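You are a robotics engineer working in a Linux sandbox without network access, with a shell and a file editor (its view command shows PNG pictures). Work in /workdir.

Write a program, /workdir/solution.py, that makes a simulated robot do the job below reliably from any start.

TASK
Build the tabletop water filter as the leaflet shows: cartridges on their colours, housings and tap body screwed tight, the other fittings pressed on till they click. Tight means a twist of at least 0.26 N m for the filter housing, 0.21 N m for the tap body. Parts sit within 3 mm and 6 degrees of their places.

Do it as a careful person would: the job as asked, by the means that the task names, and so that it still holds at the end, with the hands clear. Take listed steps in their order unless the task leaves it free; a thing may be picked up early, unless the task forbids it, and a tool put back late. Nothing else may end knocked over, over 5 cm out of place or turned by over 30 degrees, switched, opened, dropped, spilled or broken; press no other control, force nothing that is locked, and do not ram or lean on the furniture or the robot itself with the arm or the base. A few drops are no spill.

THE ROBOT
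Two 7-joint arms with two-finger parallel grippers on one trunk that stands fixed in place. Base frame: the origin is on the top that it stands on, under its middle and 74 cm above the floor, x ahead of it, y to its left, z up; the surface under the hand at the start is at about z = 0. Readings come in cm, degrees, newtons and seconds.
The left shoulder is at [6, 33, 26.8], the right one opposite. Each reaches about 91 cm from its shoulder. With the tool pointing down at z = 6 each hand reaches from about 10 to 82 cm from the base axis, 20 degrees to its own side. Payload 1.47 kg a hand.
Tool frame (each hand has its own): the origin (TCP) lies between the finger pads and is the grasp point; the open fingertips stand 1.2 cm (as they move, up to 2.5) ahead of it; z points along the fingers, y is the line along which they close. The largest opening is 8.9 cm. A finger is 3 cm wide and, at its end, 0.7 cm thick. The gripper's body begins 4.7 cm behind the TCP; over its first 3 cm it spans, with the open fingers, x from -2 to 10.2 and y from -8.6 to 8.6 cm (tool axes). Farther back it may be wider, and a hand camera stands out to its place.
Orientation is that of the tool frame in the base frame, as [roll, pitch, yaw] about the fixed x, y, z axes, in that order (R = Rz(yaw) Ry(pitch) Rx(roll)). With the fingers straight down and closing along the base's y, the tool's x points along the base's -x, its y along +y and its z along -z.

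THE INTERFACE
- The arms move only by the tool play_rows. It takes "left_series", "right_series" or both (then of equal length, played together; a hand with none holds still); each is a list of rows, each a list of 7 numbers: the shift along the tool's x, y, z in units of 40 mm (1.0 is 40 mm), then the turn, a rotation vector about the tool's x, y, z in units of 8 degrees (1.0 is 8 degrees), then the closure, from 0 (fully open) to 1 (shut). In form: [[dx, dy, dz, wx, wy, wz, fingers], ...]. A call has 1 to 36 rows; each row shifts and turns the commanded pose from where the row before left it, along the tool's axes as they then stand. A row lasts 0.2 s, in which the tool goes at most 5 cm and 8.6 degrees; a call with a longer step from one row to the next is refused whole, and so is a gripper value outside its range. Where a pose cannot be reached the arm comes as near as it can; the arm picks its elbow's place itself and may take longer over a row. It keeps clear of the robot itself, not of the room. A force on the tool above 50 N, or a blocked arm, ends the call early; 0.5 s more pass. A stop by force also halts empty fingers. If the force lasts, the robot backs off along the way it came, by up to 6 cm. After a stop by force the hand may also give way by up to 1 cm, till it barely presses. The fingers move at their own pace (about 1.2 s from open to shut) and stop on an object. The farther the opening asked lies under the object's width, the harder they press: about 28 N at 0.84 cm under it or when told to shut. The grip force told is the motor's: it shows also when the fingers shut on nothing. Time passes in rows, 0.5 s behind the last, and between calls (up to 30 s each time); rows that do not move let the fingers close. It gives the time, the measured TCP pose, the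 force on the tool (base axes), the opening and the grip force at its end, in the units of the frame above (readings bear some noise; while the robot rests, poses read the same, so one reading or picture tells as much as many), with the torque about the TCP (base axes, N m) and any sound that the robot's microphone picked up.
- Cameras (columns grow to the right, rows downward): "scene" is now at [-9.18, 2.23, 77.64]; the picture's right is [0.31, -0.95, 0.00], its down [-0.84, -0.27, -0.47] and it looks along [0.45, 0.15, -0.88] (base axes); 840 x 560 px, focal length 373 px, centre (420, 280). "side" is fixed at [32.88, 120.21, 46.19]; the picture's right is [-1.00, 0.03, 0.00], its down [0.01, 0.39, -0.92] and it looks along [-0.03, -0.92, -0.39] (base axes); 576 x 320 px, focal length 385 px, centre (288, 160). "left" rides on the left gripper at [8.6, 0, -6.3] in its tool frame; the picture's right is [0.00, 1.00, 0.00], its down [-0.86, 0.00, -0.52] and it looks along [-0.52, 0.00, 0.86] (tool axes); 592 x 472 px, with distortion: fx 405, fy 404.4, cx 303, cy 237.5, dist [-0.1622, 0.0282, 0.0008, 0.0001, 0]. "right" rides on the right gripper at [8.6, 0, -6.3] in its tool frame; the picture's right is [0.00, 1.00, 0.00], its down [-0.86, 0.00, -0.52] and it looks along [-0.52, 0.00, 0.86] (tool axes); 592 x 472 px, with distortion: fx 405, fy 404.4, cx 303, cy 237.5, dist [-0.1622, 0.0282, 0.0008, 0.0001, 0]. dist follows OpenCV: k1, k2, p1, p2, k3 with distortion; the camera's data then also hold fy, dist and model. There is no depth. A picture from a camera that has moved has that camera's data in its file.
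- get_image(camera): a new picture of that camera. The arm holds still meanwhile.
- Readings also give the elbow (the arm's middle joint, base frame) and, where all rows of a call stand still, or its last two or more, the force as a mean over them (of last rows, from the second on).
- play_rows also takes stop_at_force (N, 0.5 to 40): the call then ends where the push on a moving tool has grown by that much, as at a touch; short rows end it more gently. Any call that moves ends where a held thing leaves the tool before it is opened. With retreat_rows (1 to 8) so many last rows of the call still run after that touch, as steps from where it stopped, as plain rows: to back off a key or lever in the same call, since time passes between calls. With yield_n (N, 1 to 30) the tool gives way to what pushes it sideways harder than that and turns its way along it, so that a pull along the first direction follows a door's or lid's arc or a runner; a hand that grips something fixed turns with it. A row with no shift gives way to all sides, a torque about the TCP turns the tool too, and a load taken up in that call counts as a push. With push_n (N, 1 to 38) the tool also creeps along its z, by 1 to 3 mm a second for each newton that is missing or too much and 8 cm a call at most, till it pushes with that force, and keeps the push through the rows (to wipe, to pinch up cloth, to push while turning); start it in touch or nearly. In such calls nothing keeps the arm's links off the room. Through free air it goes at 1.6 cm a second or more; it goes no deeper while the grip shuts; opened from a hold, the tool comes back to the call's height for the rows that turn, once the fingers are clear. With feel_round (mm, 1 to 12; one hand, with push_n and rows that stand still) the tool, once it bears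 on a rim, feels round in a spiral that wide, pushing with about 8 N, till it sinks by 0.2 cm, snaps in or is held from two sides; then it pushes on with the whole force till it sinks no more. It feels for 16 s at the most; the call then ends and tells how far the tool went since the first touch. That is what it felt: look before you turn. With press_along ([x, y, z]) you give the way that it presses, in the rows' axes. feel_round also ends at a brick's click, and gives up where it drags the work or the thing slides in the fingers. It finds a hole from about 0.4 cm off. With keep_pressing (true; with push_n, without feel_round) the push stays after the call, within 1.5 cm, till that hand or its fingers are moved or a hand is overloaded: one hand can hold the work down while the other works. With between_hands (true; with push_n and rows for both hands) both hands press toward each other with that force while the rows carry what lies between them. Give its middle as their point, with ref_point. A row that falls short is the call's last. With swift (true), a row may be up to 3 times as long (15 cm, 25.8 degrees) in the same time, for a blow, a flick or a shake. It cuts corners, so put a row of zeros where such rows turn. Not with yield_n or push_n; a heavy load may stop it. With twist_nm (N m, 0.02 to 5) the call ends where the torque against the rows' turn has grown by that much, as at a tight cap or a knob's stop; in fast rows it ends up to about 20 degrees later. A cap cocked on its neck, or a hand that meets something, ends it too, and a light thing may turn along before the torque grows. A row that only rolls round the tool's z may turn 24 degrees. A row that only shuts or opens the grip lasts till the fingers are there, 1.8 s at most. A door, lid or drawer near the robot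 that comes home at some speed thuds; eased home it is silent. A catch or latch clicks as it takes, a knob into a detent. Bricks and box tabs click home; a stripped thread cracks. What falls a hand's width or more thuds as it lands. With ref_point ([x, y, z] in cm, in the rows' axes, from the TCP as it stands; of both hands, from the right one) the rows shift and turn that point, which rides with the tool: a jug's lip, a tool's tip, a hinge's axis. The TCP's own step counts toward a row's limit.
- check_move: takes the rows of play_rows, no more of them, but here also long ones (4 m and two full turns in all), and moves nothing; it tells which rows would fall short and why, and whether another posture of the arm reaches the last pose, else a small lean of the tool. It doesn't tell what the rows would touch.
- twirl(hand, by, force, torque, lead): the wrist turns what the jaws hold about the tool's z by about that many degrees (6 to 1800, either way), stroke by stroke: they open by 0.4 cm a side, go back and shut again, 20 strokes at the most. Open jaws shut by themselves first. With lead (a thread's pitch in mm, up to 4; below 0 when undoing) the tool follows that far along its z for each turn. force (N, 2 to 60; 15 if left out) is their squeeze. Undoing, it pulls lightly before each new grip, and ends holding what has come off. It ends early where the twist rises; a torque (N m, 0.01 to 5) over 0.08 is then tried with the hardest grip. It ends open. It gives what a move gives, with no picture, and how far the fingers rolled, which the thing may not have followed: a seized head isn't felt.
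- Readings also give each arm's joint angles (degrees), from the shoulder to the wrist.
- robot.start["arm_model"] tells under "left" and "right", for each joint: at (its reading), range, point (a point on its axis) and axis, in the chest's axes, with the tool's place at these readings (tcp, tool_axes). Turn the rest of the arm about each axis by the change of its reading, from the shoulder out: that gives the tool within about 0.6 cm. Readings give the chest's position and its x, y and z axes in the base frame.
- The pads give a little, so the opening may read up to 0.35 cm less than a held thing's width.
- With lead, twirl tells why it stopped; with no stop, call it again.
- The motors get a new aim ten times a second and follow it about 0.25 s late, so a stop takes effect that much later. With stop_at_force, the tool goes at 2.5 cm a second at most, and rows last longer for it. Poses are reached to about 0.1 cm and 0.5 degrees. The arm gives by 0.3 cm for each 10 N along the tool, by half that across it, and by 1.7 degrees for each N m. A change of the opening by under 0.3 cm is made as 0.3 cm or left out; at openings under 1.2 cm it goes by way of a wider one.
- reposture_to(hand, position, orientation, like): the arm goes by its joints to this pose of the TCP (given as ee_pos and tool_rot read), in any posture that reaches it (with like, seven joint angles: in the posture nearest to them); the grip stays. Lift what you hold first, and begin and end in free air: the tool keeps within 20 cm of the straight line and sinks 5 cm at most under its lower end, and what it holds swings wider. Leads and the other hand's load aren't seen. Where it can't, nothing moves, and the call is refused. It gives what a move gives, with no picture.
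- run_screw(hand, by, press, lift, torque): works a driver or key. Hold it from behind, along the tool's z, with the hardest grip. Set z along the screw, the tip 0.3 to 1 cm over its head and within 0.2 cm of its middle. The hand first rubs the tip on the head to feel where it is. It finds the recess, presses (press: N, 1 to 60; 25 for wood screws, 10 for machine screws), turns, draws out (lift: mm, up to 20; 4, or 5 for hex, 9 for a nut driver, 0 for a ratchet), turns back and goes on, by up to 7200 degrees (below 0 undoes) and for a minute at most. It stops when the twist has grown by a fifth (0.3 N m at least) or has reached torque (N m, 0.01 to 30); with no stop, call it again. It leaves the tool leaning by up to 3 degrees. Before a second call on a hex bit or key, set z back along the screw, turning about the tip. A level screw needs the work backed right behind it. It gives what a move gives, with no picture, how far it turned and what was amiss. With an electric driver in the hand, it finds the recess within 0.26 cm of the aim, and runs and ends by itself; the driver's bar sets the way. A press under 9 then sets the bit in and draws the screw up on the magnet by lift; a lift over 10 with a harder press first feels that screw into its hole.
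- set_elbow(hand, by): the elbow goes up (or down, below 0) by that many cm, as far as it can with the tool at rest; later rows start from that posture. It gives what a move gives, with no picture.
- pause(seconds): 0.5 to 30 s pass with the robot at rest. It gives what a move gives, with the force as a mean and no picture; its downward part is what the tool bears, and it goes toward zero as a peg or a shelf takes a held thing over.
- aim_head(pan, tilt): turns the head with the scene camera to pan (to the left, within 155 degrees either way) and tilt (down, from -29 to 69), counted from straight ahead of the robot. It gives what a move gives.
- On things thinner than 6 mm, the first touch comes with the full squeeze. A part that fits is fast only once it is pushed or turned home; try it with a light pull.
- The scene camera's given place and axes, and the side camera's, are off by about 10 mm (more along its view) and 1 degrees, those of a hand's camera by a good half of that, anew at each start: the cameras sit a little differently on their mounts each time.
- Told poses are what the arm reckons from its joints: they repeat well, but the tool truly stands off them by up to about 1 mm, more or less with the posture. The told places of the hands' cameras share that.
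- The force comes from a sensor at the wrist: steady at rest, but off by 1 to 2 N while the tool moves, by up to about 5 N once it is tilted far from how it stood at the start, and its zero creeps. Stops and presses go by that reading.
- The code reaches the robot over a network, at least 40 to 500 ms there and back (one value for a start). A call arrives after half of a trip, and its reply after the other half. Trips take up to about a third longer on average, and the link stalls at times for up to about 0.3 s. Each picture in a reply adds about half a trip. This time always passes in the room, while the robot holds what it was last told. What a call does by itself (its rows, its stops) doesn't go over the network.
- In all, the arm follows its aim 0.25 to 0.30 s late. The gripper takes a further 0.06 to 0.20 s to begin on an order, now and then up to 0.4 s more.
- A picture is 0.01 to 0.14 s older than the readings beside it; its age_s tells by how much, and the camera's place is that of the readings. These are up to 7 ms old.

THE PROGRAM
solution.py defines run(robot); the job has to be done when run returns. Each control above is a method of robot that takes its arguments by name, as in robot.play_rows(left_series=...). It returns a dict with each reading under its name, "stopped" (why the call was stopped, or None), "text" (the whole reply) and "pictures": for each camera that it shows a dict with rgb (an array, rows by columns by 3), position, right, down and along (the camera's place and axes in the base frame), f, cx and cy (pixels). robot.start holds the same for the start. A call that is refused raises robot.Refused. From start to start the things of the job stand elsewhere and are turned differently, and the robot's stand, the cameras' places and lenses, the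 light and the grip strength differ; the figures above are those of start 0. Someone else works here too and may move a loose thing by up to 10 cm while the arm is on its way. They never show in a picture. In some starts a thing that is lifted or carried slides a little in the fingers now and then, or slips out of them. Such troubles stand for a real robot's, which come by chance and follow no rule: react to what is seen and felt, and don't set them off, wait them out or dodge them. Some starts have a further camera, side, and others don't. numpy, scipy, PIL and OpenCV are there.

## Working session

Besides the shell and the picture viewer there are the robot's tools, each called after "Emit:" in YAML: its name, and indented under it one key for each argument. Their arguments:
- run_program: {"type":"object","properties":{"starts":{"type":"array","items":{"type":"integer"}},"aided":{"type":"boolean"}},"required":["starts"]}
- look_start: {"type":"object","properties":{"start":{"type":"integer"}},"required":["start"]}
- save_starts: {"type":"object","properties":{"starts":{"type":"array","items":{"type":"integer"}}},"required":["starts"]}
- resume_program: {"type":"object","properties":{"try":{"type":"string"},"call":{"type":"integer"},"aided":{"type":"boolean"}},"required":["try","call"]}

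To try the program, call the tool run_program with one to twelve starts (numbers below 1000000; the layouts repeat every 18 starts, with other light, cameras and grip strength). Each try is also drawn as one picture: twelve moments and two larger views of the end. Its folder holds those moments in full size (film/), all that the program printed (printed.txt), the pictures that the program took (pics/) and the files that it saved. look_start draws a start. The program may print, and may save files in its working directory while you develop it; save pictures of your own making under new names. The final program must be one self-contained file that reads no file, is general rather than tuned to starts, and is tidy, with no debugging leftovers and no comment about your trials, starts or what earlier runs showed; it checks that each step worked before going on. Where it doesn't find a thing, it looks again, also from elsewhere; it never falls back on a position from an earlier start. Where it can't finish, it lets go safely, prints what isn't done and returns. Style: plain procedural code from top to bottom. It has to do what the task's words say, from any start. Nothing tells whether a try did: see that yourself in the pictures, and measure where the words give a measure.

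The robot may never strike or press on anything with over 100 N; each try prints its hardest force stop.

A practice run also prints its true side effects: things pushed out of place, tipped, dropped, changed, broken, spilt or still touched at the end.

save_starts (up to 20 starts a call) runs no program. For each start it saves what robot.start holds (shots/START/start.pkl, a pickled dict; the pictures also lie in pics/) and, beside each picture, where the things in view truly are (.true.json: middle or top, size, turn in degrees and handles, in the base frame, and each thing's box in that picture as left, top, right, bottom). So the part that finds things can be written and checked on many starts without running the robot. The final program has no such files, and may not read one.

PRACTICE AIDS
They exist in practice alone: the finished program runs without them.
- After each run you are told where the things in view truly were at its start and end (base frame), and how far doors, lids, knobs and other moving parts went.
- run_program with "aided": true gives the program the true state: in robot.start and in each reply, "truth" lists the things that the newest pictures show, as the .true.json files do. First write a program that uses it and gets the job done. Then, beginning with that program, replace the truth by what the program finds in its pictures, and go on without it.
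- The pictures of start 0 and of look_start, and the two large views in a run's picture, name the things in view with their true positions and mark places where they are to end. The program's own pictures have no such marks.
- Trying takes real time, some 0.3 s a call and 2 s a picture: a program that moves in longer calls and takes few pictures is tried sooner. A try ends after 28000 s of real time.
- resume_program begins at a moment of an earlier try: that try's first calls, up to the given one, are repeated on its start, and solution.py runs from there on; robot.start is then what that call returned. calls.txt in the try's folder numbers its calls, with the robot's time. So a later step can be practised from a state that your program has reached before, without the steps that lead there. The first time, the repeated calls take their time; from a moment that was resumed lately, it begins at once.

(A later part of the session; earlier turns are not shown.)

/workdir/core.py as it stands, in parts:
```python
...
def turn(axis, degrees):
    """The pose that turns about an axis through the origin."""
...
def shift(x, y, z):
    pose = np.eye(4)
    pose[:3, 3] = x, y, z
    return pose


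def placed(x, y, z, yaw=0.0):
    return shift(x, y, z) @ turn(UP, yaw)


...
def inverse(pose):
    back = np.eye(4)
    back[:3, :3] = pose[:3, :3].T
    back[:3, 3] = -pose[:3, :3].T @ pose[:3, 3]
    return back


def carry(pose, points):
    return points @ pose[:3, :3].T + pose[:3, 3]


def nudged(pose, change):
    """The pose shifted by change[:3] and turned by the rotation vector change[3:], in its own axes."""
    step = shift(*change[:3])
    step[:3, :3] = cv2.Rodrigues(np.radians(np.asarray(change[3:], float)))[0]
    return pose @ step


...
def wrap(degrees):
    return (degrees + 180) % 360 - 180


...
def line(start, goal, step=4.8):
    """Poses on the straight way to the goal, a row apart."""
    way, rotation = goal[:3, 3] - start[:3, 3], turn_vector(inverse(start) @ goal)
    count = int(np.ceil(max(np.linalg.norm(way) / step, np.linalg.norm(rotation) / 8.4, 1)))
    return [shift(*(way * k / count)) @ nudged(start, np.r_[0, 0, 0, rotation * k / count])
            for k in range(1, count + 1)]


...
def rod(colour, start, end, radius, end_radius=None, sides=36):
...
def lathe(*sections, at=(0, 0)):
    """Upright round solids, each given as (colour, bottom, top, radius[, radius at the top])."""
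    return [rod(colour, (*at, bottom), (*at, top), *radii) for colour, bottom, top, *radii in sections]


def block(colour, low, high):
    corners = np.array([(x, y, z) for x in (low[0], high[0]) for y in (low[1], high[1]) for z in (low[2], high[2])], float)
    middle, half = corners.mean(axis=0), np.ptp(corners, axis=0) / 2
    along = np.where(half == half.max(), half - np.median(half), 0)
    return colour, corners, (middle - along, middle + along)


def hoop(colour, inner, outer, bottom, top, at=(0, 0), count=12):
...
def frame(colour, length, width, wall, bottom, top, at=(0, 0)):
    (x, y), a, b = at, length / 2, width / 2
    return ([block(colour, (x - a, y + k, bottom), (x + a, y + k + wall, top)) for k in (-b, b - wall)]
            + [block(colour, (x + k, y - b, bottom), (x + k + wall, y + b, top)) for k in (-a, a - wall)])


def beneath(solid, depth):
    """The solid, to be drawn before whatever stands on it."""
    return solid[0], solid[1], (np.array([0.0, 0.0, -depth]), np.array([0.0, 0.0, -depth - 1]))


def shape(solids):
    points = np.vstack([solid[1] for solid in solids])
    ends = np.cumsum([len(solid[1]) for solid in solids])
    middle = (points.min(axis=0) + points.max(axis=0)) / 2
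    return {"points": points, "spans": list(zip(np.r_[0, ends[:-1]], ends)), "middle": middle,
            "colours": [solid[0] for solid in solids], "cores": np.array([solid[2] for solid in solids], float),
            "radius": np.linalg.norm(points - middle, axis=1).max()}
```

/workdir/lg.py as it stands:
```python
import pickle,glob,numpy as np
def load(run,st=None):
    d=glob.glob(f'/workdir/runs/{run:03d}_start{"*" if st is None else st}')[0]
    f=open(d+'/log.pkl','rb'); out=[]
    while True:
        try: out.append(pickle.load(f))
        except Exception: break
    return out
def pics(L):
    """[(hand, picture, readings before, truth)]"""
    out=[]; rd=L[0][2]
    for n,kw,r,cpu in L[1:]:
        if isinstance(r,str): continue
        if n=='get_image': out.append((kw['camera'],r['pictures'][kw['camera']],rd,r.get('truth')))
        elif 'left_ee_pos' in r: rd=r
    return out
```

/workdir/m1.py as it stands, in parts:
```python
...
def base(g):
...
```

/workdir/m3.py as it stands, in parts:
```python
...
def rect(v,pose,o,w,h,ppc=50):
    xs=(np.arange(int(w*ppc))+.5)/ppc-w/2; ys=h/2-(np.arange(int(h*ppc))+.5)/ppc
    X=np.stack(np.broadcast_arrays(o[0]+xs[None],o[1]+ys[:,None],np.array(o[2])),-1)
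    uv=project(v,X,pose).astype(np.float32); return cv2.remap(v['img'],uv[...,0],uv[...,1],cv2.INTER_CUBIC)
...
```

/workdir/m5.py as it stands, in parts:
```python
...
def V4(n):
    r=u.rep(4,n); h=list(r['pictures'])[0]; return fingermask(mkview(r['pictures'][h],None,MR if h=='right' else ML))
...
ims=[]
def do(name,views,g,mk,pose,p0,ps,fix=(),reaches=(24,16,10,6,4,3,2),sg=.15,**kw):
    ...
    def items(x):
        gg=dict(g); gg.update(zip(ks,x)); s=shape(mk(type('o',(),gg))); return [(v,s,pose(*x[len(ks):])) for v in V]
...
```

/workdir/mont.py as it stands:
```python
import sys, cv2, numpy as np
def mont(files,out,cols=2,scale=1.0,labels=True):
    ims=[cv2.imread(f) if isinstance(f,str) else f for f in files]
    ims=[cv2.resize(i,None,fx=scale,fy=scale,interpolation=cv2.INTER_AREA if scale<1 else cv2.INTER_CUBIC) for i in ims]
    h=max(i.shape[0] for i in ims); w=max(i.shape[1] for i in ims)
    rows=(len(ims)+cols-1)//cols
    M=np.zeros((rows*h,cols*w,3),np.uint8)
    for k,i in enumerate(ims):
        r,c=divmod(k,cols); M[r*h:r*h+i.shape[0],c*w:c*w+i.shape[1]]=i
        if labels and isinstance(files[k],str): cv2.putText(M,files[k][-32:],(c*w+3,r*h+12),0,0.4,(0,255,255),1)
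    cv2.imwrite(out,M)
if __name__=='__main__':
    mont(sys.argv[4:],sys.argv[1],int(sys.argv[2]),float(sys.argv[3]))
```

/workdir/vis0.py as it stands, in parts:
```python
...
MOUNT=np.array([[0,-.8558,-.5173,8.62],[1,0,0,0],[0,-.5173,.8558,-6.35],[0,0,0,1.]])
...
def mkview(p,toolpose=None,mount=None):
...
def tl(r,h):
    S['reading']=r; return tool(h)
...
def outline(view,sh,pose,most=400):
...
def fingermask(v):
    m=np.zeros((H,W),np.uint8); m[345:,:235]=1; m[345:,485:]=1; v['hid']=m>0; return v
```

View /workdir/v/a.png

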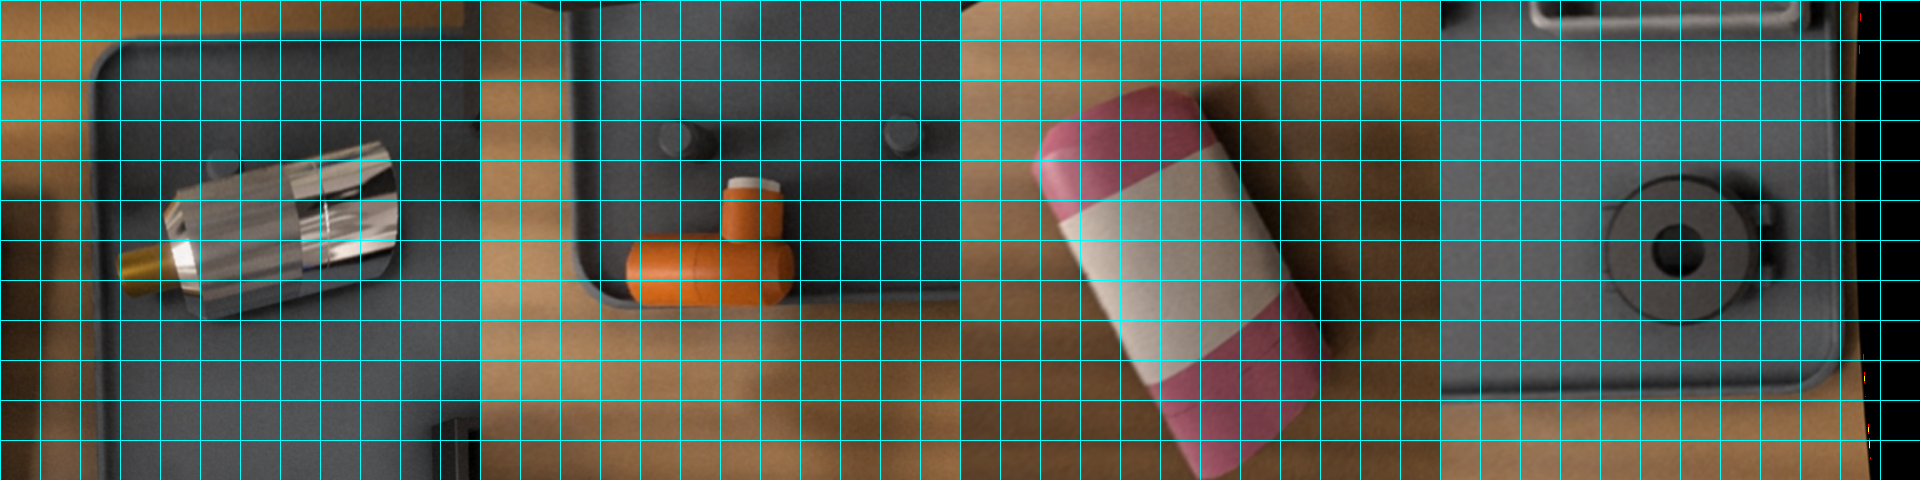

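```bash
cd /workdir && cat > m6.py <<'EOF'
from m5 import *
LY=[.4,.4,.2,5]
do('tap','tap0 tap1 spout0 tray0',dict(r=1.4,h=4.5,h2=5.0,r2=.95,rn=.5,hn=6.3,rh=.65),
   lambda g:lathe(('hole',-.01,0,g.rh),('chrome',0,g.h,g.r),('chrome',g.h,g.h2,g.r,g.r2),('brass',g.h2,g.hn,g.rn)),lying,[42.3,-6.3,1.9,104],LY)
do('min','pink0 gau0',dict(r=1.6,a=2.2,b=6.4,c=8.0,d=8.5,r2=1.2,rh=.5),
   lambda g:lathe(('hole',-.01,0,g.rh),('pink',0,g.a,g.r),('white',g.a,g.b,g.r),('pink',g.b,g.c,g.r),('pink',g.c,g.d,g.r,g.r2)),lying,[10.6,3.5,1.6,28],LY)
do('elbow','or0 or1 wash0',dict(r=.9,c=3.2,d=3.4,r2=.7,zb=2.7,rb=.7,lb=1.9,rw=.6,lw=2.1),
   lambda g:lathe(('orange',0,g.c,g.r),('orange',g.c,g.d,g.r,g.r2))+[rod('orange',(0,.6,g.zb),(0,g.lb,g.zb),g.rb),rod('white',(0,g.lb,g.zb),(0,g.lw,g.zb),g.rw)],lying,[23.3,-1.3,1.6,-90,0,0],LY+[15,5])
do('gauge','gau0 pink0',dict(rs=.8,a=1.8,r=2,b=3.3,rd=1.8),
   lambda g:lathe(('brass',0,g.a,g.rs),('chrome',g.a,g.b,g.r),('white',g.b,3.4,g.rd)),lambda x,y,z:placed(x,y,z),[12,-4.8,0],[.3,.3,.1])
do('cart','yel0',dict(r=1.8,a=1.1,b=7.6,rp=1.75,rh=.62,h=9.2),
   lambda g:lathe(('yellow',0,g.a,g.r),('white',g.a,g.b,g.rp),('yellow',g.b,g.h,g.r),('hole',g.h,g.h+.01,g.rh)),lambda x,y,z:placed(x,y,z),[52.2,36.7,0],[.2,.2,.05])
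do('hou','hou0 ring1 ring0',dict(r=2.8,a=1.3,b=7.2,rp=2.65,c=9.6,r2=2.3,rc=2.8),
   lambda g:lathe(('blue',0,g.a,g.r),('clear',g.a,g.b,g.rp),('blue',g.b,g.c,g.rc),('blue',g.c,10.2,g.rc,g.r2)),lambda x,y,z:placed(x,y,z),[43.6,55,.5],[.2,.2,.05])
do('hou','hou1',dict(r=2.8,a=1.3,b=7.2,rp=2.65,c=9.6,r2=2.3,rc=2.8),
   lambda g:lathe(('blue',0,g.a,g.r),('clear',g.a,g.b,g.rp),('blue',g.b,g.c,g.rc),('blue',g.c,10.2,g.rc,g.r2)),lying,[59.6,64.9,2.8,-133],[.4,.4,.05,3])
do('ring','ring0 ring1',dict(r=2.8,ri=2.45,h=.4),lambda g:hoop('red',g.ri,g.r,0,g.h),lambda x,y,z:placed(x,y,z),[26.4,55,1.2],[.2,.2,.05])
do('wash','wash0 well0',dict(r=1.9,ri=.68,h=.6),lambda g:hoop('black',g.ri,g.r,0,g.h),lambda x,y,z:placed(x,y,z),[26.9,-20.6,1.2],[.2,.2,.05])
mont(ims,'v/a.png',4)
EOF
python3 m6.py | paste - -
```

```text
n 933 good 0.57 med 0.36	tap {'r': 1.39, 'h': 4.61, 'h2': 4.95, 'r2': 1.02, 'rn': 0.49, 'hn': 6.32, 'rh': 0.73} [ 42.013  -6.032   2.034 104.057]
n 704 good 0.69 med 0.21	min {'r': 1.62, 'a': 2.37, 'b': 6.36, 'c': 7.76, 'd': 8.35, 'r2': 1.07, 'rh': 0.51} [10.991  3.154  1.824 28.1  ]
n 521 good 0.92 med 0.16	elbow {'r': 0.89, 'c': 3.11, 'd': 3.41, 'r2': 0.64, 'zb': 2.51, 'rb': 0.71, 'lb': 1.9, 'rw': 0.61, 'lw': 2.18} [ 23.268  -1.486   1.474 -89.916  -8.314   1.422]
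n 517 good 0.85 med 0.2	gauge {'rs': 0.88, 'a': 1.76, 'r': 2.0, 'b': 3.37, 'rd': 1.91} [11.788 -4.775  0.172]
n 377 good 0.92 med 0.13	cart {'r': 1.89, 'a': 1.42, 'b': 7.59, 'rp': 1.82, 'rh': 0.64, 'h': 9.15} [52.149 36.716 -0.005]
n 343 good 0.75 med 0.17	hou {'r': 2.57, 'a': 1.51, 'b': 7.09, 'rp': 2.81, 'c': 9.48, 'r2': 2.11, 'rc': 2.86} [43.853 55.132  0.411]
n 369 good 0.92 med 0.17	hou {'r': 2.75, 'a': 1.33, 'b': 7.4, 'rp': 2.69, 'c': 9.69, 'r2': 2.12, 'rc': 2.78} [  59.407   64.874    2.846 -133.   ]
n 559 good 0.88 med 0.29	ring {'r': 2.8, 'ri': 2.53, 'h': 0.43} [26.415 55.041  1.155]
n 433 good 0.67 med 0.47	wash {'r': 1.89, 'ri': 0.68, 'h': 0.46} [ 26.721 -20.551   1.137]
```

View /workdir/v/a.png

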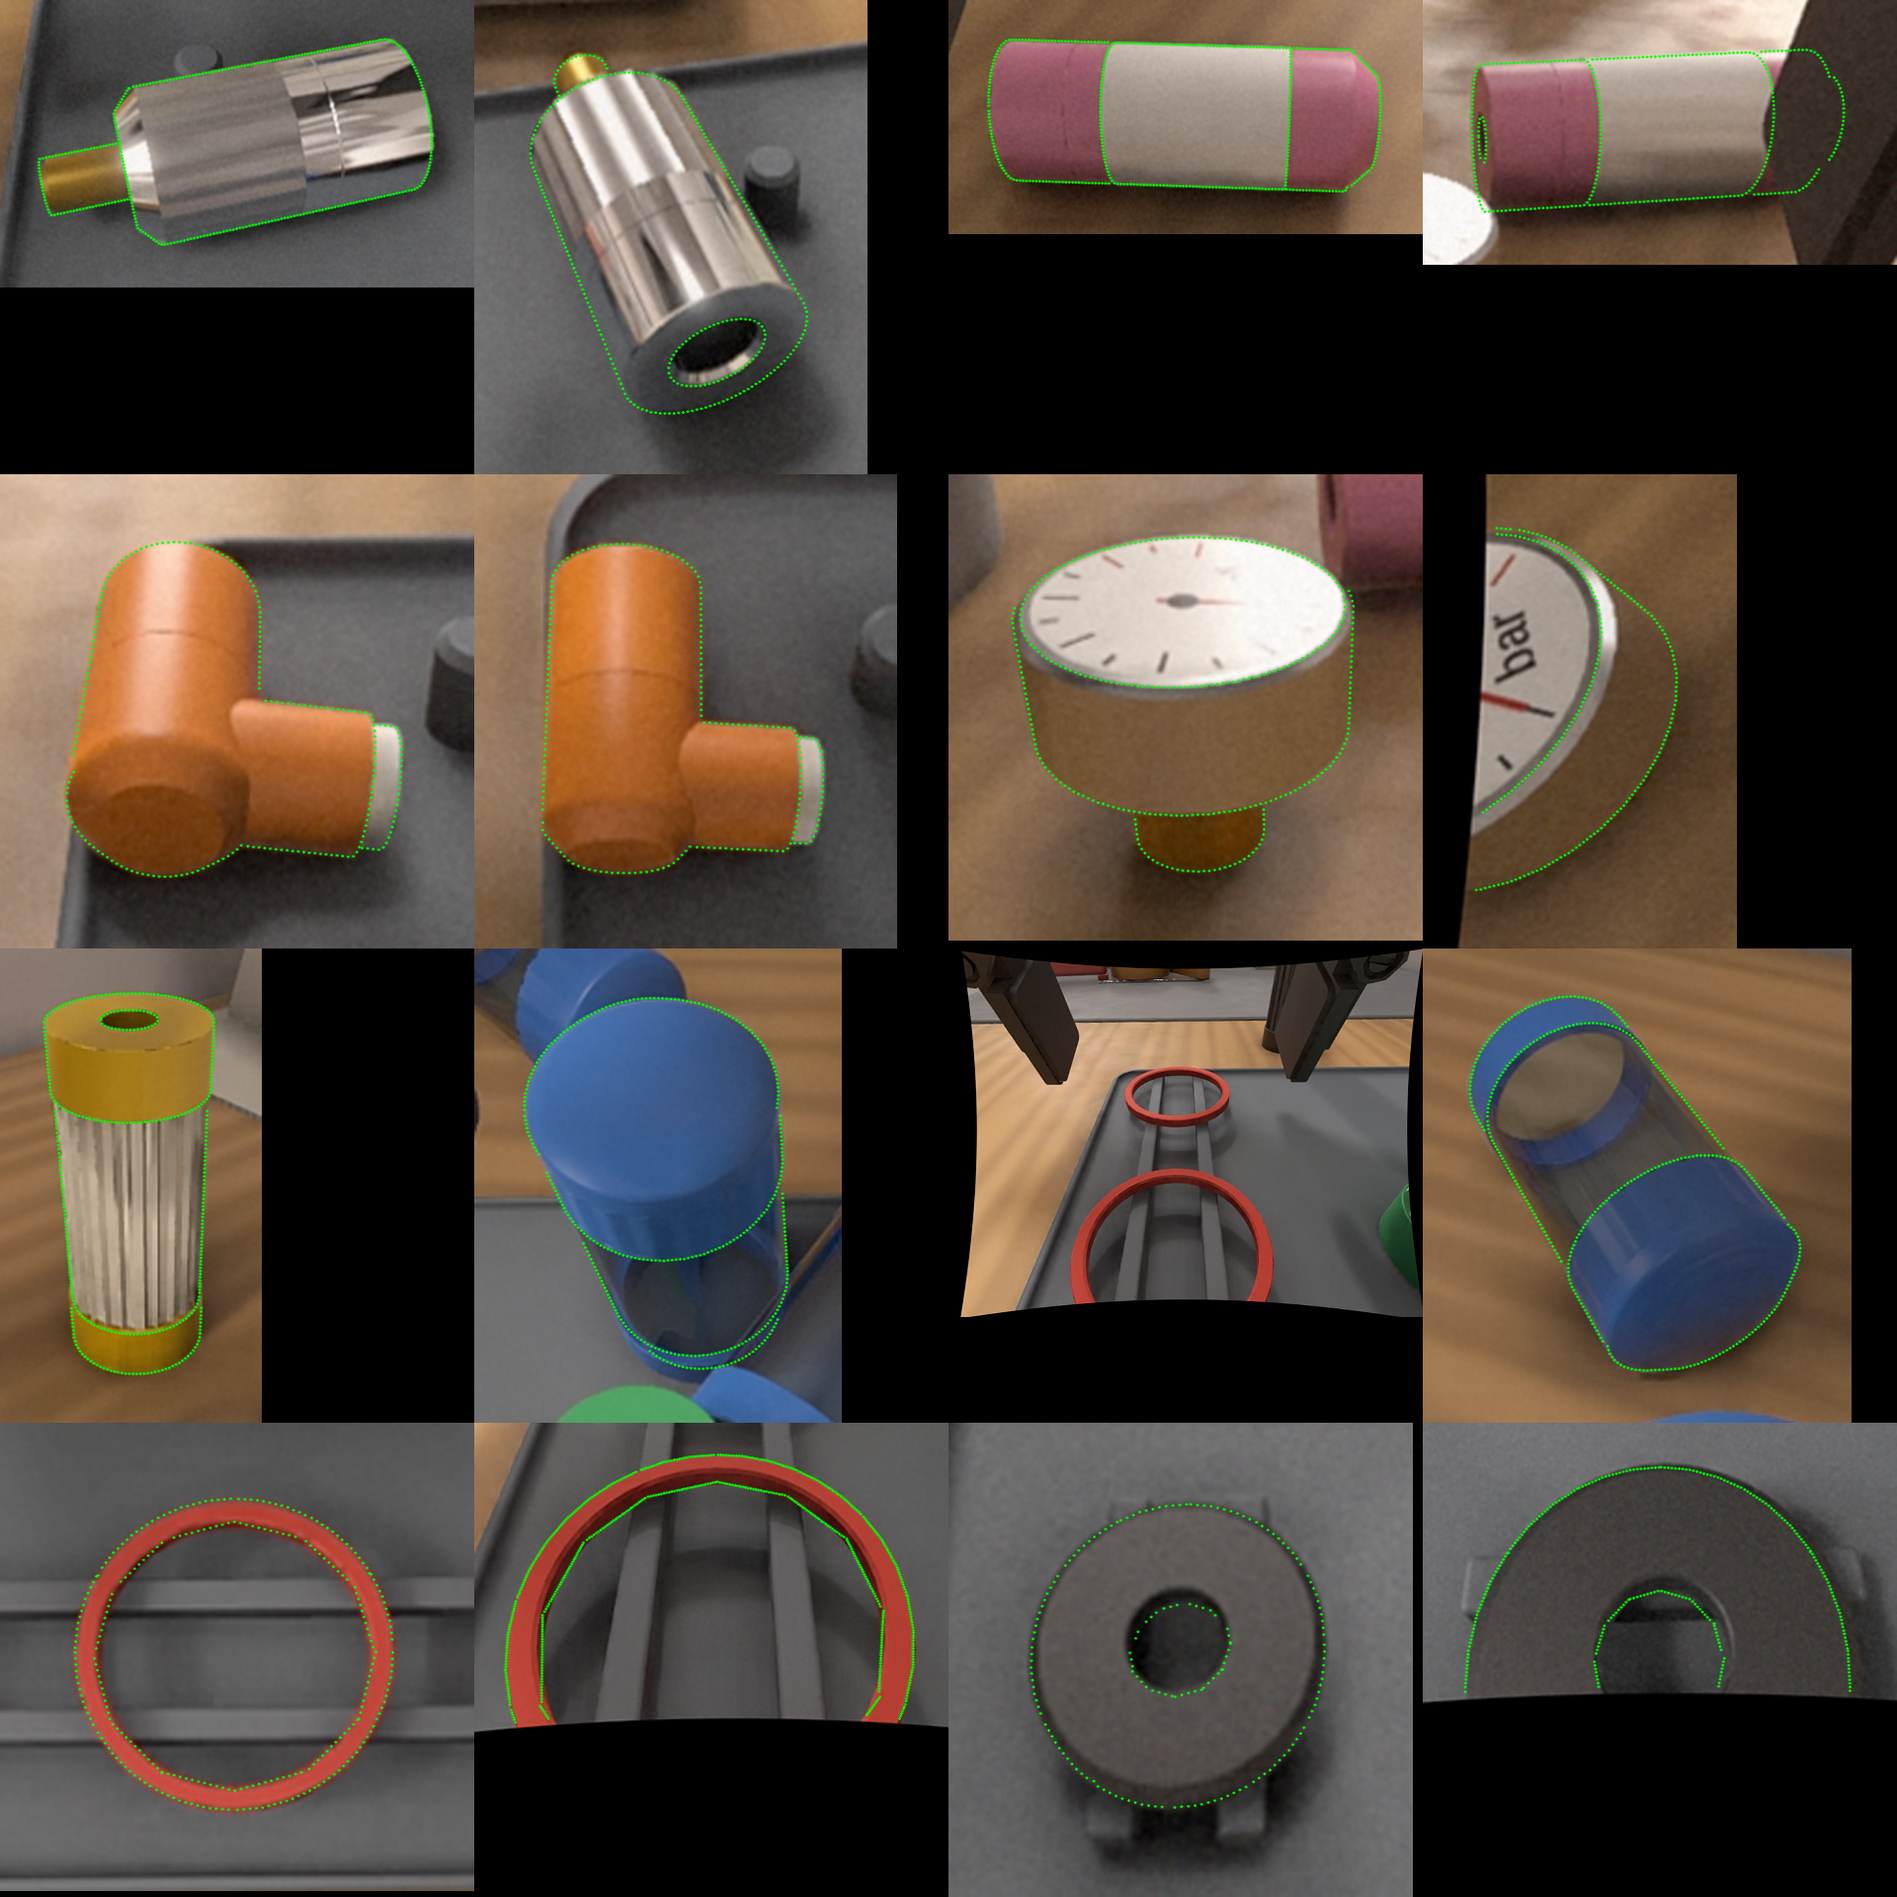

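```bash
cd /workdir && cat > m7.py <<'EOF'
from m5 import *
P4=lambda x,y,z,a:placed(x,y,z,a)
do('well','well0 wash0 spout0 tray0',dict(l=6.6,w=5.6,t=.3,h=1.8),
   lambda g:frame('grey',g.l,g.w,g.t,0,g.h-.01)+frame('rim',g.l,g.w,g.t,g.h-.01,g.h)+[beneath(block('grey',(-g.l/2,-g.w/2,0),(g.l/2,g.w/2,.2)),50)],P4,[35.0,-20.4,.65,-88],[.2,.2,.1,2],reaches=(8,6,4,3,2))
do('grid','grid0 wash0 spout0 tray0',dict(l=5.8,w=4.8,h=1.0,kx=2.0,kr=.7,kh=2.6),
   lambda g:[beneath(block('black',(-g.l/2,-g.w/2,0),(g.l/2,g.w/2,g.h)),50)]+lathe(('knob',g.h,g.kh,g.kr),at=(g.kx,0)),P4,[34.7,-11.1,.65,-88],[.2,.2,.1,2],reaches=(8,6,4,3,2))
def spout(g):
    R=g.span/2; pts=[(0,0,g.c)]+[(R-R*np.cos(a),0,g.zc+R*np.sin(a)) for a in np.radians(np.arange(0,181,18))]+[(g.span,0,g.zo)]
    return lathe(('chrome',0,g.b,g.rb),('chrome',g.b,g.c,g.rb,g.r))+[rod('chrome',a,b,g.r,sides=16) for a,b in zip(pts,pts[1:])]+lathe(('black',g.ze,g.zo,g.r),('post',0,g.ze,g.r2),at=(g.span,0))
v=V4('spout0')
from m3 import rect
for X in (43.5,):
    pose=placed(X,-20,5,-90)@turn((1,0,0),90); im=rect(v,pose,(0,0,0),12,12,40)[...,::-1].astype(np.uint8).copy()
    for k in range(13): cv2.line(im,(k*40,0),(k*40,480),(255,255,0),1); cv2.line(im,(0,k*40),(480,k*40),(255,255,0),1)
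    ims.append(im)
for n in ('tray0','wash0','tap0'): ims.append(cv2.resize(cv2.rotate(V4(n)['rgb'][...,::-1],cv2.ROTATE_180),(480,373)))
mont(ims,'v/a.png',4)
EOF
python3 m7.py | paste - -
```

```text
n 1185 good 0.6 med 0.37	well {'l': 6.49, 'w': 5.2, 't': 0.28, 'h': 1.9} [ 34.915 -20.39    0.605 -88.291]
n 1011 good 0.68 med 0.24	grid {'l': 5.77, 'w': 4.82, 'h': 1.2, 'kx': 2.1, 'kr': 0.63, 'kh': 2.5} [ 34.763 -11.103   0.605 -88.274]
```

View /workdir/v/a.png

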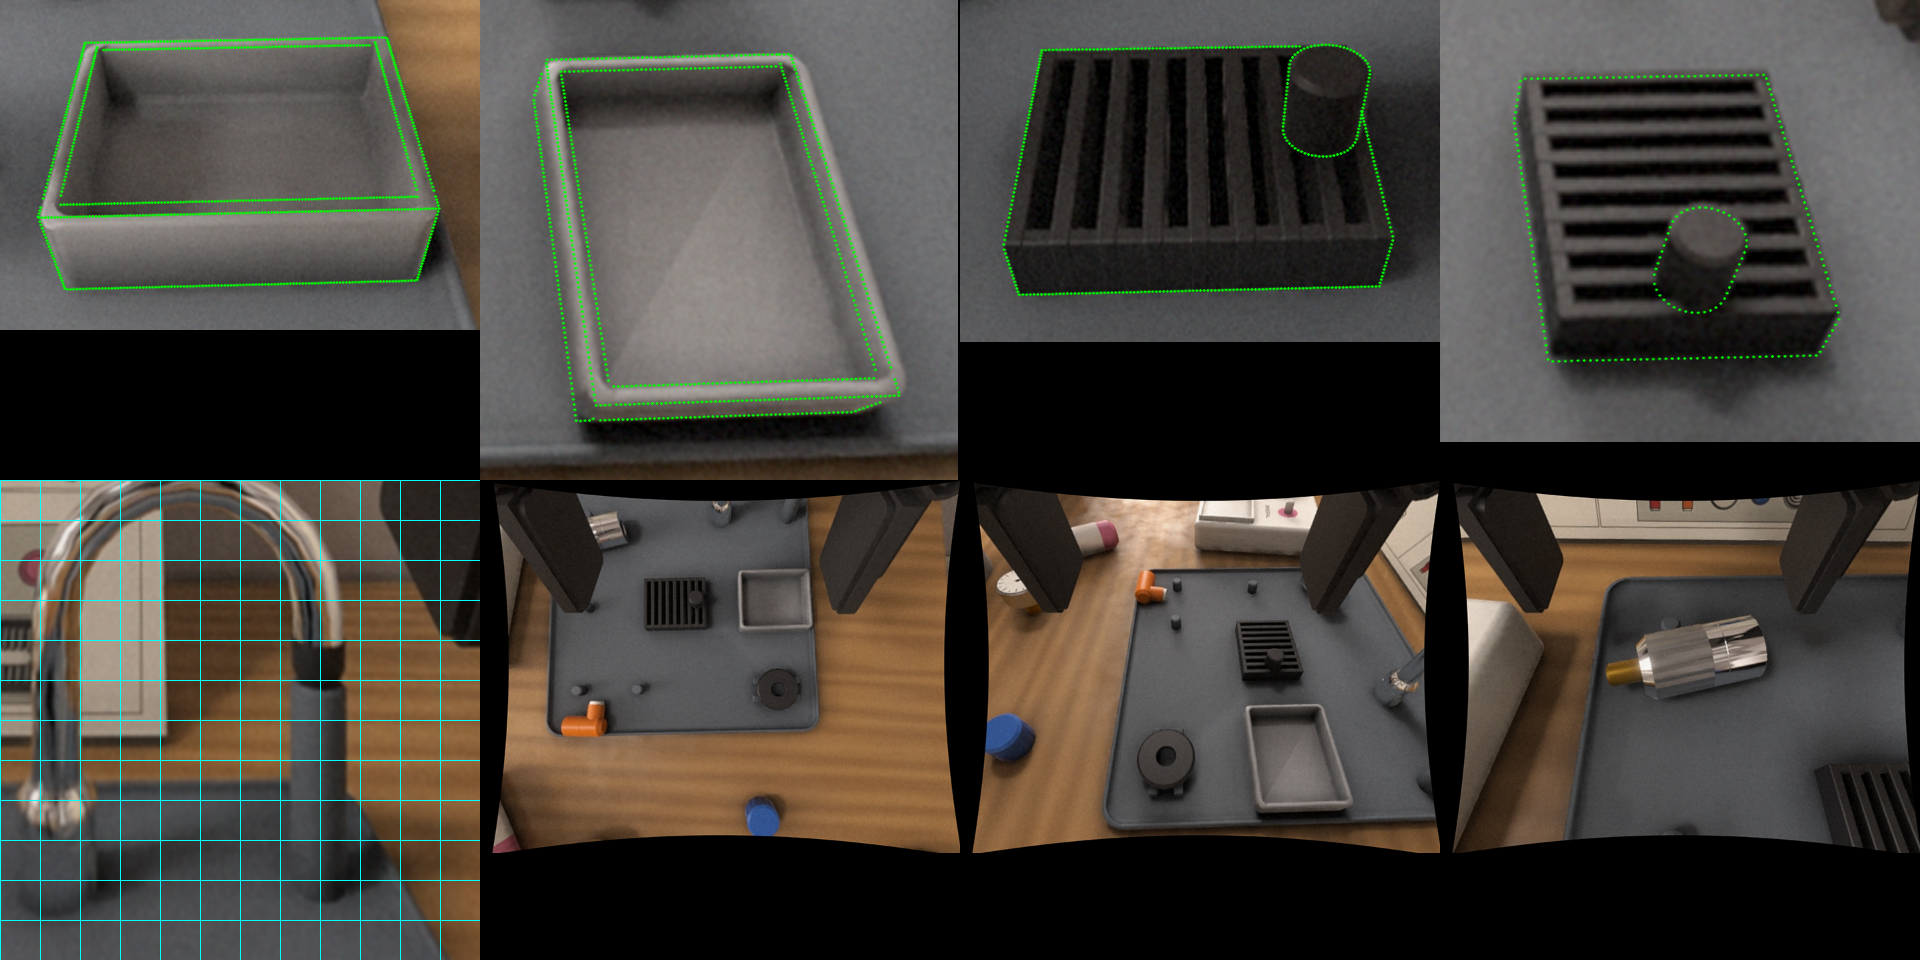

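```bash
cd /workdir && cat > m8.py <<'EOF'
from m5 import *
P4=lambda x,y,z,a:placed(x,y,z,a)
def spout(g):
    R=g.span/2; pts=[(0,0,g.c)]+[(R-R*np.cos(a),0,g.zc+R*np.sin(a)) for a in np.radians(np.arange(0,181,15))]+[(g.span,0,g.zo)]
    return lathe(('chrome',0,g.b,g.rb),('chrome',g.b,g.c,g.rb,g.r))+[rod('chrome',a,b,g.r,sides=16) for a,b in zip(pts,pts[1:])]+lathe(('black',g.ze,g.zo,g.r),('post',0,g.ze,g.r2),at=(g.span,0))
do('spout','spout0 wash0 grid0 well0 tray0',dict(span=6.6,c=2.3,b=1.7,rb=.9,r=.6,zc=6.6,zo=6.0,ze=5.2,r2=.65),spout,P4,[43.4,-15.3,.6,-88],[.3,.3,.03,2],reaches=(10,8,6,4,3,2),sg=.3)
do('flow','wash0 tray0',dict(r=1.3,h=2.0,h2=2.2,r2=1.1),lambda g:lathe(('blue',0,g.h,g.r),('blue',g.h,g.h2,g.r,g.r2)),lambda x,y,z:placed(x,y,z),[16.2,-19.2,.1],[.5,.5,.02],sg=.3)
mont(ims,'v/a.png',4)
import glob,json
for f in glob.glob('/workdir/shots/*/pics/*.true.json'):
    for t in json.load(open(f))['things']:
        if 'flow' in t['name'] or 'tap b' in t['name'] or 'spout' in t['name'] or 'miner' in t['name']: print(f[15:],{k:v for k,v in t.items() if k!='box'})
EOF
python3 m8.py | head -12
```

```text
n 930 good 0.52 med 0.36
spout {'span': 6.69, 'c': 2.26, 'b': 1.39, 'rb': 0.98, 'r': 0.57, 'zc': 6.84, 'zo': 6.18, 'ze': 5.12, 'r2': 0.69} [ 43.776 -15.383   0.632 -87.741]
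n 162 good 0.88 med 0.45
flow {'r': 1.38, 'h': 2.07, 'h2': 2.2, 'r2': 1.1} [ 15.463 -19.148   0.128]
5/pics/000_side.true.json {'name': 'flow knob', 'centre': [22.6, -39.6, 1.6], 'size': [2.8, 2.8, 2.2], 'yaw': -94.0, 'tilt': 0, 'foot_top_z': [0.5, 2.7]}
5/pics/000_scene.true.json {'name': 'flow knob', 'centre': [22.6, -39.6, 1.6], 'size': [2.8, 2.8, 2.2], 'yaw': -94.0, 'tilt': 0, 'foot_top_z': [0.5, 2.7]}
5/pics/000_right.true.json {'name': 'flow knob', 'centre': [22.6, -39.6, 1.6], 'size': [2.8, 2.8, 2.2], 'yaw': -94.0, 'tilt': 0, 'foot_top_z': [0.5, 2.7]}
5/pics/000_left.true.json {'name': 'flow knob', 'centre': [22.6, -39.6, 1.6], 'size': [2.8, 2.8, 2.2], 'yaw': -94.0, 'tilt': 0, 'foot_top_z': [0.5, 2.7]}
13/pics/000_side.true.json {'name': 'flow knob', 'centre': [5.2, 13.6, 1.1], 'size': [2.8, 2.8, 2.2], 'yaw': -111.0, 'tilt': 0, 'foot_top_z': [0.0, 2.2]}
13/pics/000_scene.true.json {'name': 'flow knob', 'centre': [5.2, 13.6, 1.1], 'size': [2.8, 2.8, 2.2], 'yaw': -111.0, 'tilt': 0, 'foot_top_z': [0.0, 2.2]}
13/pics/000_right.true.json {'name': 'flow knob', 'centre': [5.2, 13.6, 1.1], 'size': [2.8, 2.8, 2.2], 'yaw': -111.0, 'tilt': 0, 'foot_top_z': [0.0, 2.2]}
13/pics/000_left.true.json {'name': 'flow knob', 'centre': [5.2, 13.6, 1.1], 'size': [2.8, 2.8, 2.2], 'yaw': -111.0, 'tilt': 0, 'foot_top_z': [0.0, 2.2]}
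```

View /workdir/v/a.png

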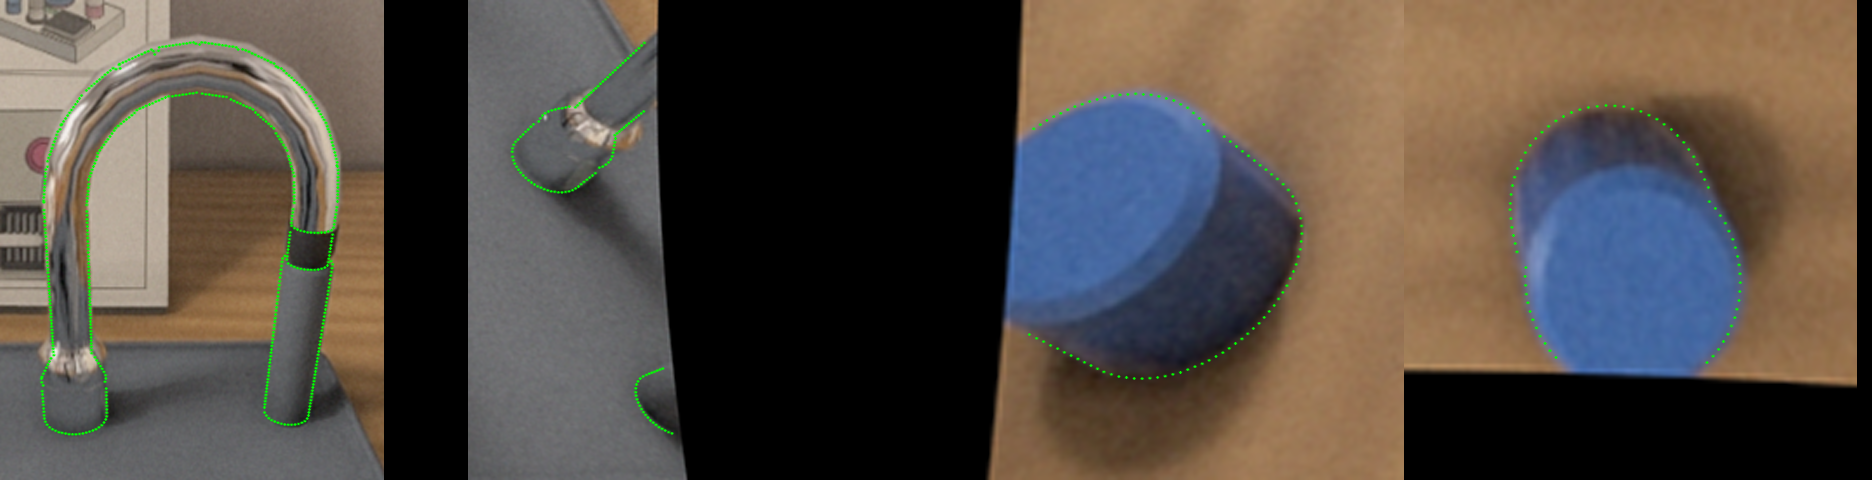

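```bash
cd /workdir
cat > m9.py <<'EOF'
from m1 import *
keys,xx=pickle.load(open('m2.pkl','rb'))
g=dict(G); g.update(zip(keys,xx)); g.update(wx=12.3,wy=-4,wl=7.4,ww=6.4,wt=.3,wh=.5); B=base(g)
def cart(c): return shape(lathe((c,0,1.4,1.9),(c+'pleat',1.4,7.6,1.8),(c,7.6,9.2,1.9),('hole',9.2,9.21,.65)))
SH={'yellow cartridge':(cart('yellow'),4.6),'black cartridge':(cart('black'),4.6),'green cartridge':(cart('green'),4.6),
'sealing ring':(shape(hoop('red',2.47,2.8,0,.4,count=24)),.2),'tap washer':(shape(hoop('washer',.7,1.9,0,.6)),.3),
'drip well':(shape(frame('well',6.6,5.6,.3,0,1.8)),.9),'drip grid':(shape([block('grid',(-2.9,-2.4,0),(2.9,2.4,1.2))]),1.3),
'pressure gauge':(shape(lathe(('chrome',1.8,3.4,2),('dial',3.4,3.41,1.8))),1.7),
'red elbow':(shape(lathe(('redel',-.6,.6,.6))),0),'orange elbow':(shape(lathe(('orange',-.6,.6,.6))),0),
'filter housing':(shape(lathe(('blue',0,1.3,2.8),('clear',1.3,7.3,2.7),('blue',7.3,10,2.8))),5.1)}
D={}
for st in range(12):
    L=lg.load(6,st); P=lg.pics(L); T=L[0][2]['truth']
    for j,h in enumerate(('right','left')):
        y=xx[len(keys)+9*(2*st+j):][:9]; V=[fingermask(mkview(p,tl(r,h),nudged(MOUNT,y[:6]))) for hh,p,r,_ in P if hh==h]
        b=placed(y[6],y[7],0,y[8]); wh=[]
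        for v in V[-3:]:
            lab=outline(v,B,b)[-1]; m=(lab==1)&v['valid']&~v['hid']; wh.append(np.percentile(v['img'][m],60,axis=0))
        w=np.mean(wh,0); print(st,h,(w/w[1]).round(2),np.round([q[1] for q in wh]),end=' | ' if j==0 else '\n')
        for v in V:
            im=v['img']/(w/w[1])
            things=[(B,b)]+[(SH[t['name']][0],placed(*t['centre'],t['yaw'])@shift(0,0,-SH[t['name']][1])) for t in T if t['name'] in SH and (t['tilt']<5 or 'elbow' in t['name'])]
            rg=[t['centre'] for t in T if t['name']=='drip grid'][0]
            things+=[(shape(lathe(('tray',0,.01,1.5))),shift(rg[0]-5,rg[1]+2,.5)),(shape(lathe(('wood',0,.01,5))),shift(16,10,0)),(shape(lathe(('wood',0,.01,5))),shift(57,45,0))]
            for sh,pose in things:
                if carry(inverse(v['camera'])@pose,sh['points'])[:,2].min()<3: continue
                lab=outline(v,sh,pose)[-1]; nm=np.array(['']+sh['colours'])
                for c in set(sh['colours']):
                    m=cv2.erode(((nm==c)[lab]&v['valid']&~v['hid']).astype(np.uint8),np.ones((2,2) if c in('red','well') else (4,4)))>0
                    if m.sum()>15:
                        px=im[m]; D.setdefault(('B' if sh is B else '')+c,[]).append(px[np.random.randint(0,len(px),30)])
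pickle.dump(D,open('m9.pkl','wb'))
for c,v in sorted(D.items()):
    px=np.vstack(v).astype(np.float32); hsv=cv2.cvtColor(px[None]/255,cv2.COLOR_RGB2HSV)[0]; m=np.median(wrap(hsv[:,0]-90))+90; hsv[:,0]=wrap(hsv[:,0]-m)+m
    q=np.percentile(hsv,[10,25,50,75,90],axis=0)
    print('%-12s'%c,'H',q[:,0].round(),'S',q[:,1].round(2),'V',q[:,2].round(2))
EOF
python3 m9.py
```

```text
0 right [1.06 1.   0.94] [211. 213. 208.] | 0 left [1.08 1.   0.93] [194. 227. 204.]
1 right [1.02 1.   0.97] [199. 181. 194.] | 1 left [0.99 1.   0.97] [154. 149. 148.]
2 right [1.02 1.   0.94] [220. 236. 219.] | 2 left [1.02 1.   0.94] [162. 156. 130.]
3 right [1.03 1.   1.  ] [165. 162. 171.] | 3 left [1.03 1.   0.99] [183. 180. 190.]
4 right [1.02 1.   0.96] [230. 235. 222.] | 4 left [1.05 1.   0.94] [182. 145. 161.]
5 right [1.02 1.   0.97] [229. 213. 243.] | 5 left [1.03 1.   0.98] [177. 166. 157.]
6 right [1.02 1.   1.01] [183. 185. 184.] | 6 left [1.04 1.   0.98] [158. 182. 171.]
7 right [1.05 1.   0.96] [212. 218. 231.] | 7 left [1.02 1.   0.96] [200. 216. 172.]
8 right [1.01 1.   0.97] [201. 189. 196.] | 8 left [1.06 1.   0.94] [154. 141. 164.]
9 right [1.04 1.   0.96] [209. 214. 232.] | 9 left [1.04 1.   0.93] [186. 211. 181.]
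10 right [1.06 1.   0.91] [189. 198. 209.] | 10 left [1.09 1.   0.9 ] [171. 176. 175.]
11 right [0.98 1.   1.  ] [210. 227. 222.] | 11 left [1.01 1.   0.98] [193. 181. 176.]
Bblack       H [-10.  22. 215. 242. 271.] S [0.01 0.02 0.03 0.05 0.09] V [0.08 0.12 0.18 0.3  0.51]
Bblue        H [219. 220. 221. 222. 223.] S [0.42 0.51 0.63 0.67 0.69] V [0.36 0.43 0.51 0.61 0.68]
Bbrass       H [39. 39. 40. 42. 43.] S [0.56 0.68 0.75 0.79 0.82] V [0.34 0.38 0.44 0.59 0.77]
Bframe       H [ 11.  32.  50. 181. 213.] S [0.   0.01 0.01 0.03 0.04] V [0.5  0.59 0.68 0.78 0.85]
Bgreen       H [132. 136. 138. 141. 144.] S [0.23 0.34 0.46 0.55 0.61] V [0.14 0.2  0.3  0.48 0.62]
Bgrey        H [212. 217. 222. 228. 244.] S [0.02 0.03 0.04 0.06 0.06] V [0.3  0.36 0.45 0.55 0.61]
Borange      H [20. 21. 22. 23. 24.] S [0.49 0.57 0.64 0.71 0.77] V [0.46 0.53 0.65 0.79 0.86]
Bpink        H [-24. -23. -21. -19. -16.] S [0.3  0.38 0.43 0.44 0.45] V [0.41 0.46 0.53 0.61 0.69]
Bred         H [-2.  0.  1.  2.  3.] S [0.27 0.43 0.52 0.6  0.68] V [0.4  0.49 0.6  0.72 0.81]
Bsock        H [ 25.  36.  48. 126. 203.] S [0.01 0.01 0.03 0.07 0.18] V [0.26 0.4  0.55 0.71 0.83]
Bstub        H [-43.   4.  29. 217. 226.] S [0.01 0.01 0.03 0.09 0.2 ] V [0.37 0.48 0.62 0.77 0.87]
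Bwhite       H [ 11.  30.  65. 211. 223.] S [0.   0.01 0.01 0.03 0.08] V [0.47 0.59 0.71 0.83 0.92]
Byellow      H [41. 42. 44. 45. 46.] S [0.52 0.59 0.69 0.77 0.85] V [0.3  0.4  0.52 0.67 0.81]
black        H [-111.  -19.   26.   30.   32.] S [0.03 0.04 0.33 0.56 0.69] V [0.07 0.1  0.14 0.21 0.27]
blackpleat   H [-27.   7.  23.  29.  34.] S [0.04 0.07 0.14 0.26 0.35] V [0.08 0.09 0.11 0.17 0.21]
blue         H [217. 218. 219. 221. 223.] S [0.42 0.58 0.69 0.73 0.77] V [0.14 0.2  0.42 0.66 0.76]
chrome       H [ 4. 28. 31. 32. 32.] S [0.08 0.23 0.46 0.52 0.55] V [0.23 0.28 0.35 0.41 0.45]
clear        H [214. 217. 220. 223. 284.] S [0.17 0.25 0.33 0.46 0.59] V [0.16 0.19 0.23 0.29 0.36]
dial         H [  4.  19.  33.  46. 102.] S [0.01 0.01 0.02 0.04 0.09] V [0.58 0.68 0.77 0.85 0.91]
green        H [140. 141. 143. 147. 151.] S [0.42 0.48 0.56 0.64 0.68] V [0.12 0.16 0.35 0.56 0.64]
greenpleat   H [121. 128. 137. 145. 152.] S [0.18 0.2  0.21 0.23 0.27] V [0.2  0.24 0.29 0.34 0.56]
grid         H [ 45. 202. 238. 284. 335.] S [0.02 0.03 0.05 0.08 0.13] V [0.04 0.07 0.11 0.15 0.2 ]
hole         H [-10.  29.  39. 118. 134.] S [0.09 0.48 0.87 0.98 1.  ] V [0.01 0.04 0.11 0.21 0.34]
orange       H [23. 24. 25. 26. 27.] S [0.7  0.77 0.82 0.85 0.88] V [0.36 0.48 0.61 0.7  0.77]
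red          H [-9. -2.  1.  2.  3.] S [0.27 0.44 0.55 0.61 0.67] V [0.24 0.34 0.48 0.59 0.67]
redel        H [2. 2. 3. 3. 5.] S [0.63 0.71 0.75 0.78 0.8 ] V [0.33 0.44 0.53 0.62 0.71]
tray         H [210. 212. 214. 216. 219.] S [0.12 0.13 0.14 0.16 0.17] V [0.25 0.3  0.32 0.37 0.4 ]
washer       H [ 29. 183. 230. 271. 327.] S [0.01 0.02 0.03 0.05 0.08] V [0.11 0.14 0.17 0.25 0.35]
well         H [ 35. 208. 221. 256. 384.] S [0.02 0.04 0.06 0.1  0.2 ] V [0.14 0.17 0.24 0.36 0.44]
wood         H [29. 30. 31. 32. 33.] S [0.3  0.41 0.45 0.48 0.52] V [0.38 0.44 0.51 0.6  0.68]
yellow       H [38. 40. 43. 45. 47.] S [0.63 0.75 0.82 0.91 0.94] V [0.25 0.32 0.49 0.74 0.87]
yellowpleat  H [32. 35. 37. 40. 42.] S [0.14 0.19 0.24 0.29 0.38] V [0.26 0.31 0.37 0.46 0.61]
```

```bash
cd /workdir && cat > m10.py <<'EOF'
from m1 import *
from m3 import rect
keys,xx=pickle.load(open('m2.pkl','rb'))
acc={1:[],-1:[]}; side=[]
for st in range(12):
    P=lg.pics(lg.load(6,st))
    for j,h in enumerate(('right','left')):
        y=xx[len(keys)+9*(2*st+j):][:9]; V=[mkview(p,tl(r,h),nudged(MOUNT,y[:6])) for hh,p,r,_ in P if hh==h]
        v=dict(V[0]); v['img']=np.median([q['img'] for q in V],0).astype(np.float32)
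        for s in (1,-1):
            pose=v['tool']@shift(0,s*4.445,0)@turn((1,0,0),90)
            acc[s].append(rect(v,pose,(0,-1,0),8,8,50))
ims=[]
for s in (1,-1):
  for a in (np.mean(acc[s],0),acc[s][0],acc[s][7]):
    im=(255*(np.clip(a[...,::-1],0,255)/255)**.5).astype(np.uint8).copy()
    for k in range(9): cv2.line(im,(k*50,0),(k*50,400),(255,255,0),1); cv2.line(im,(0,k*50),(400,k*50),(255,255,0),1)
    ims.append(im)
mont(ims,'v/a.png',3)
EOF
python3 m10.py
```

```text
(no output)
```

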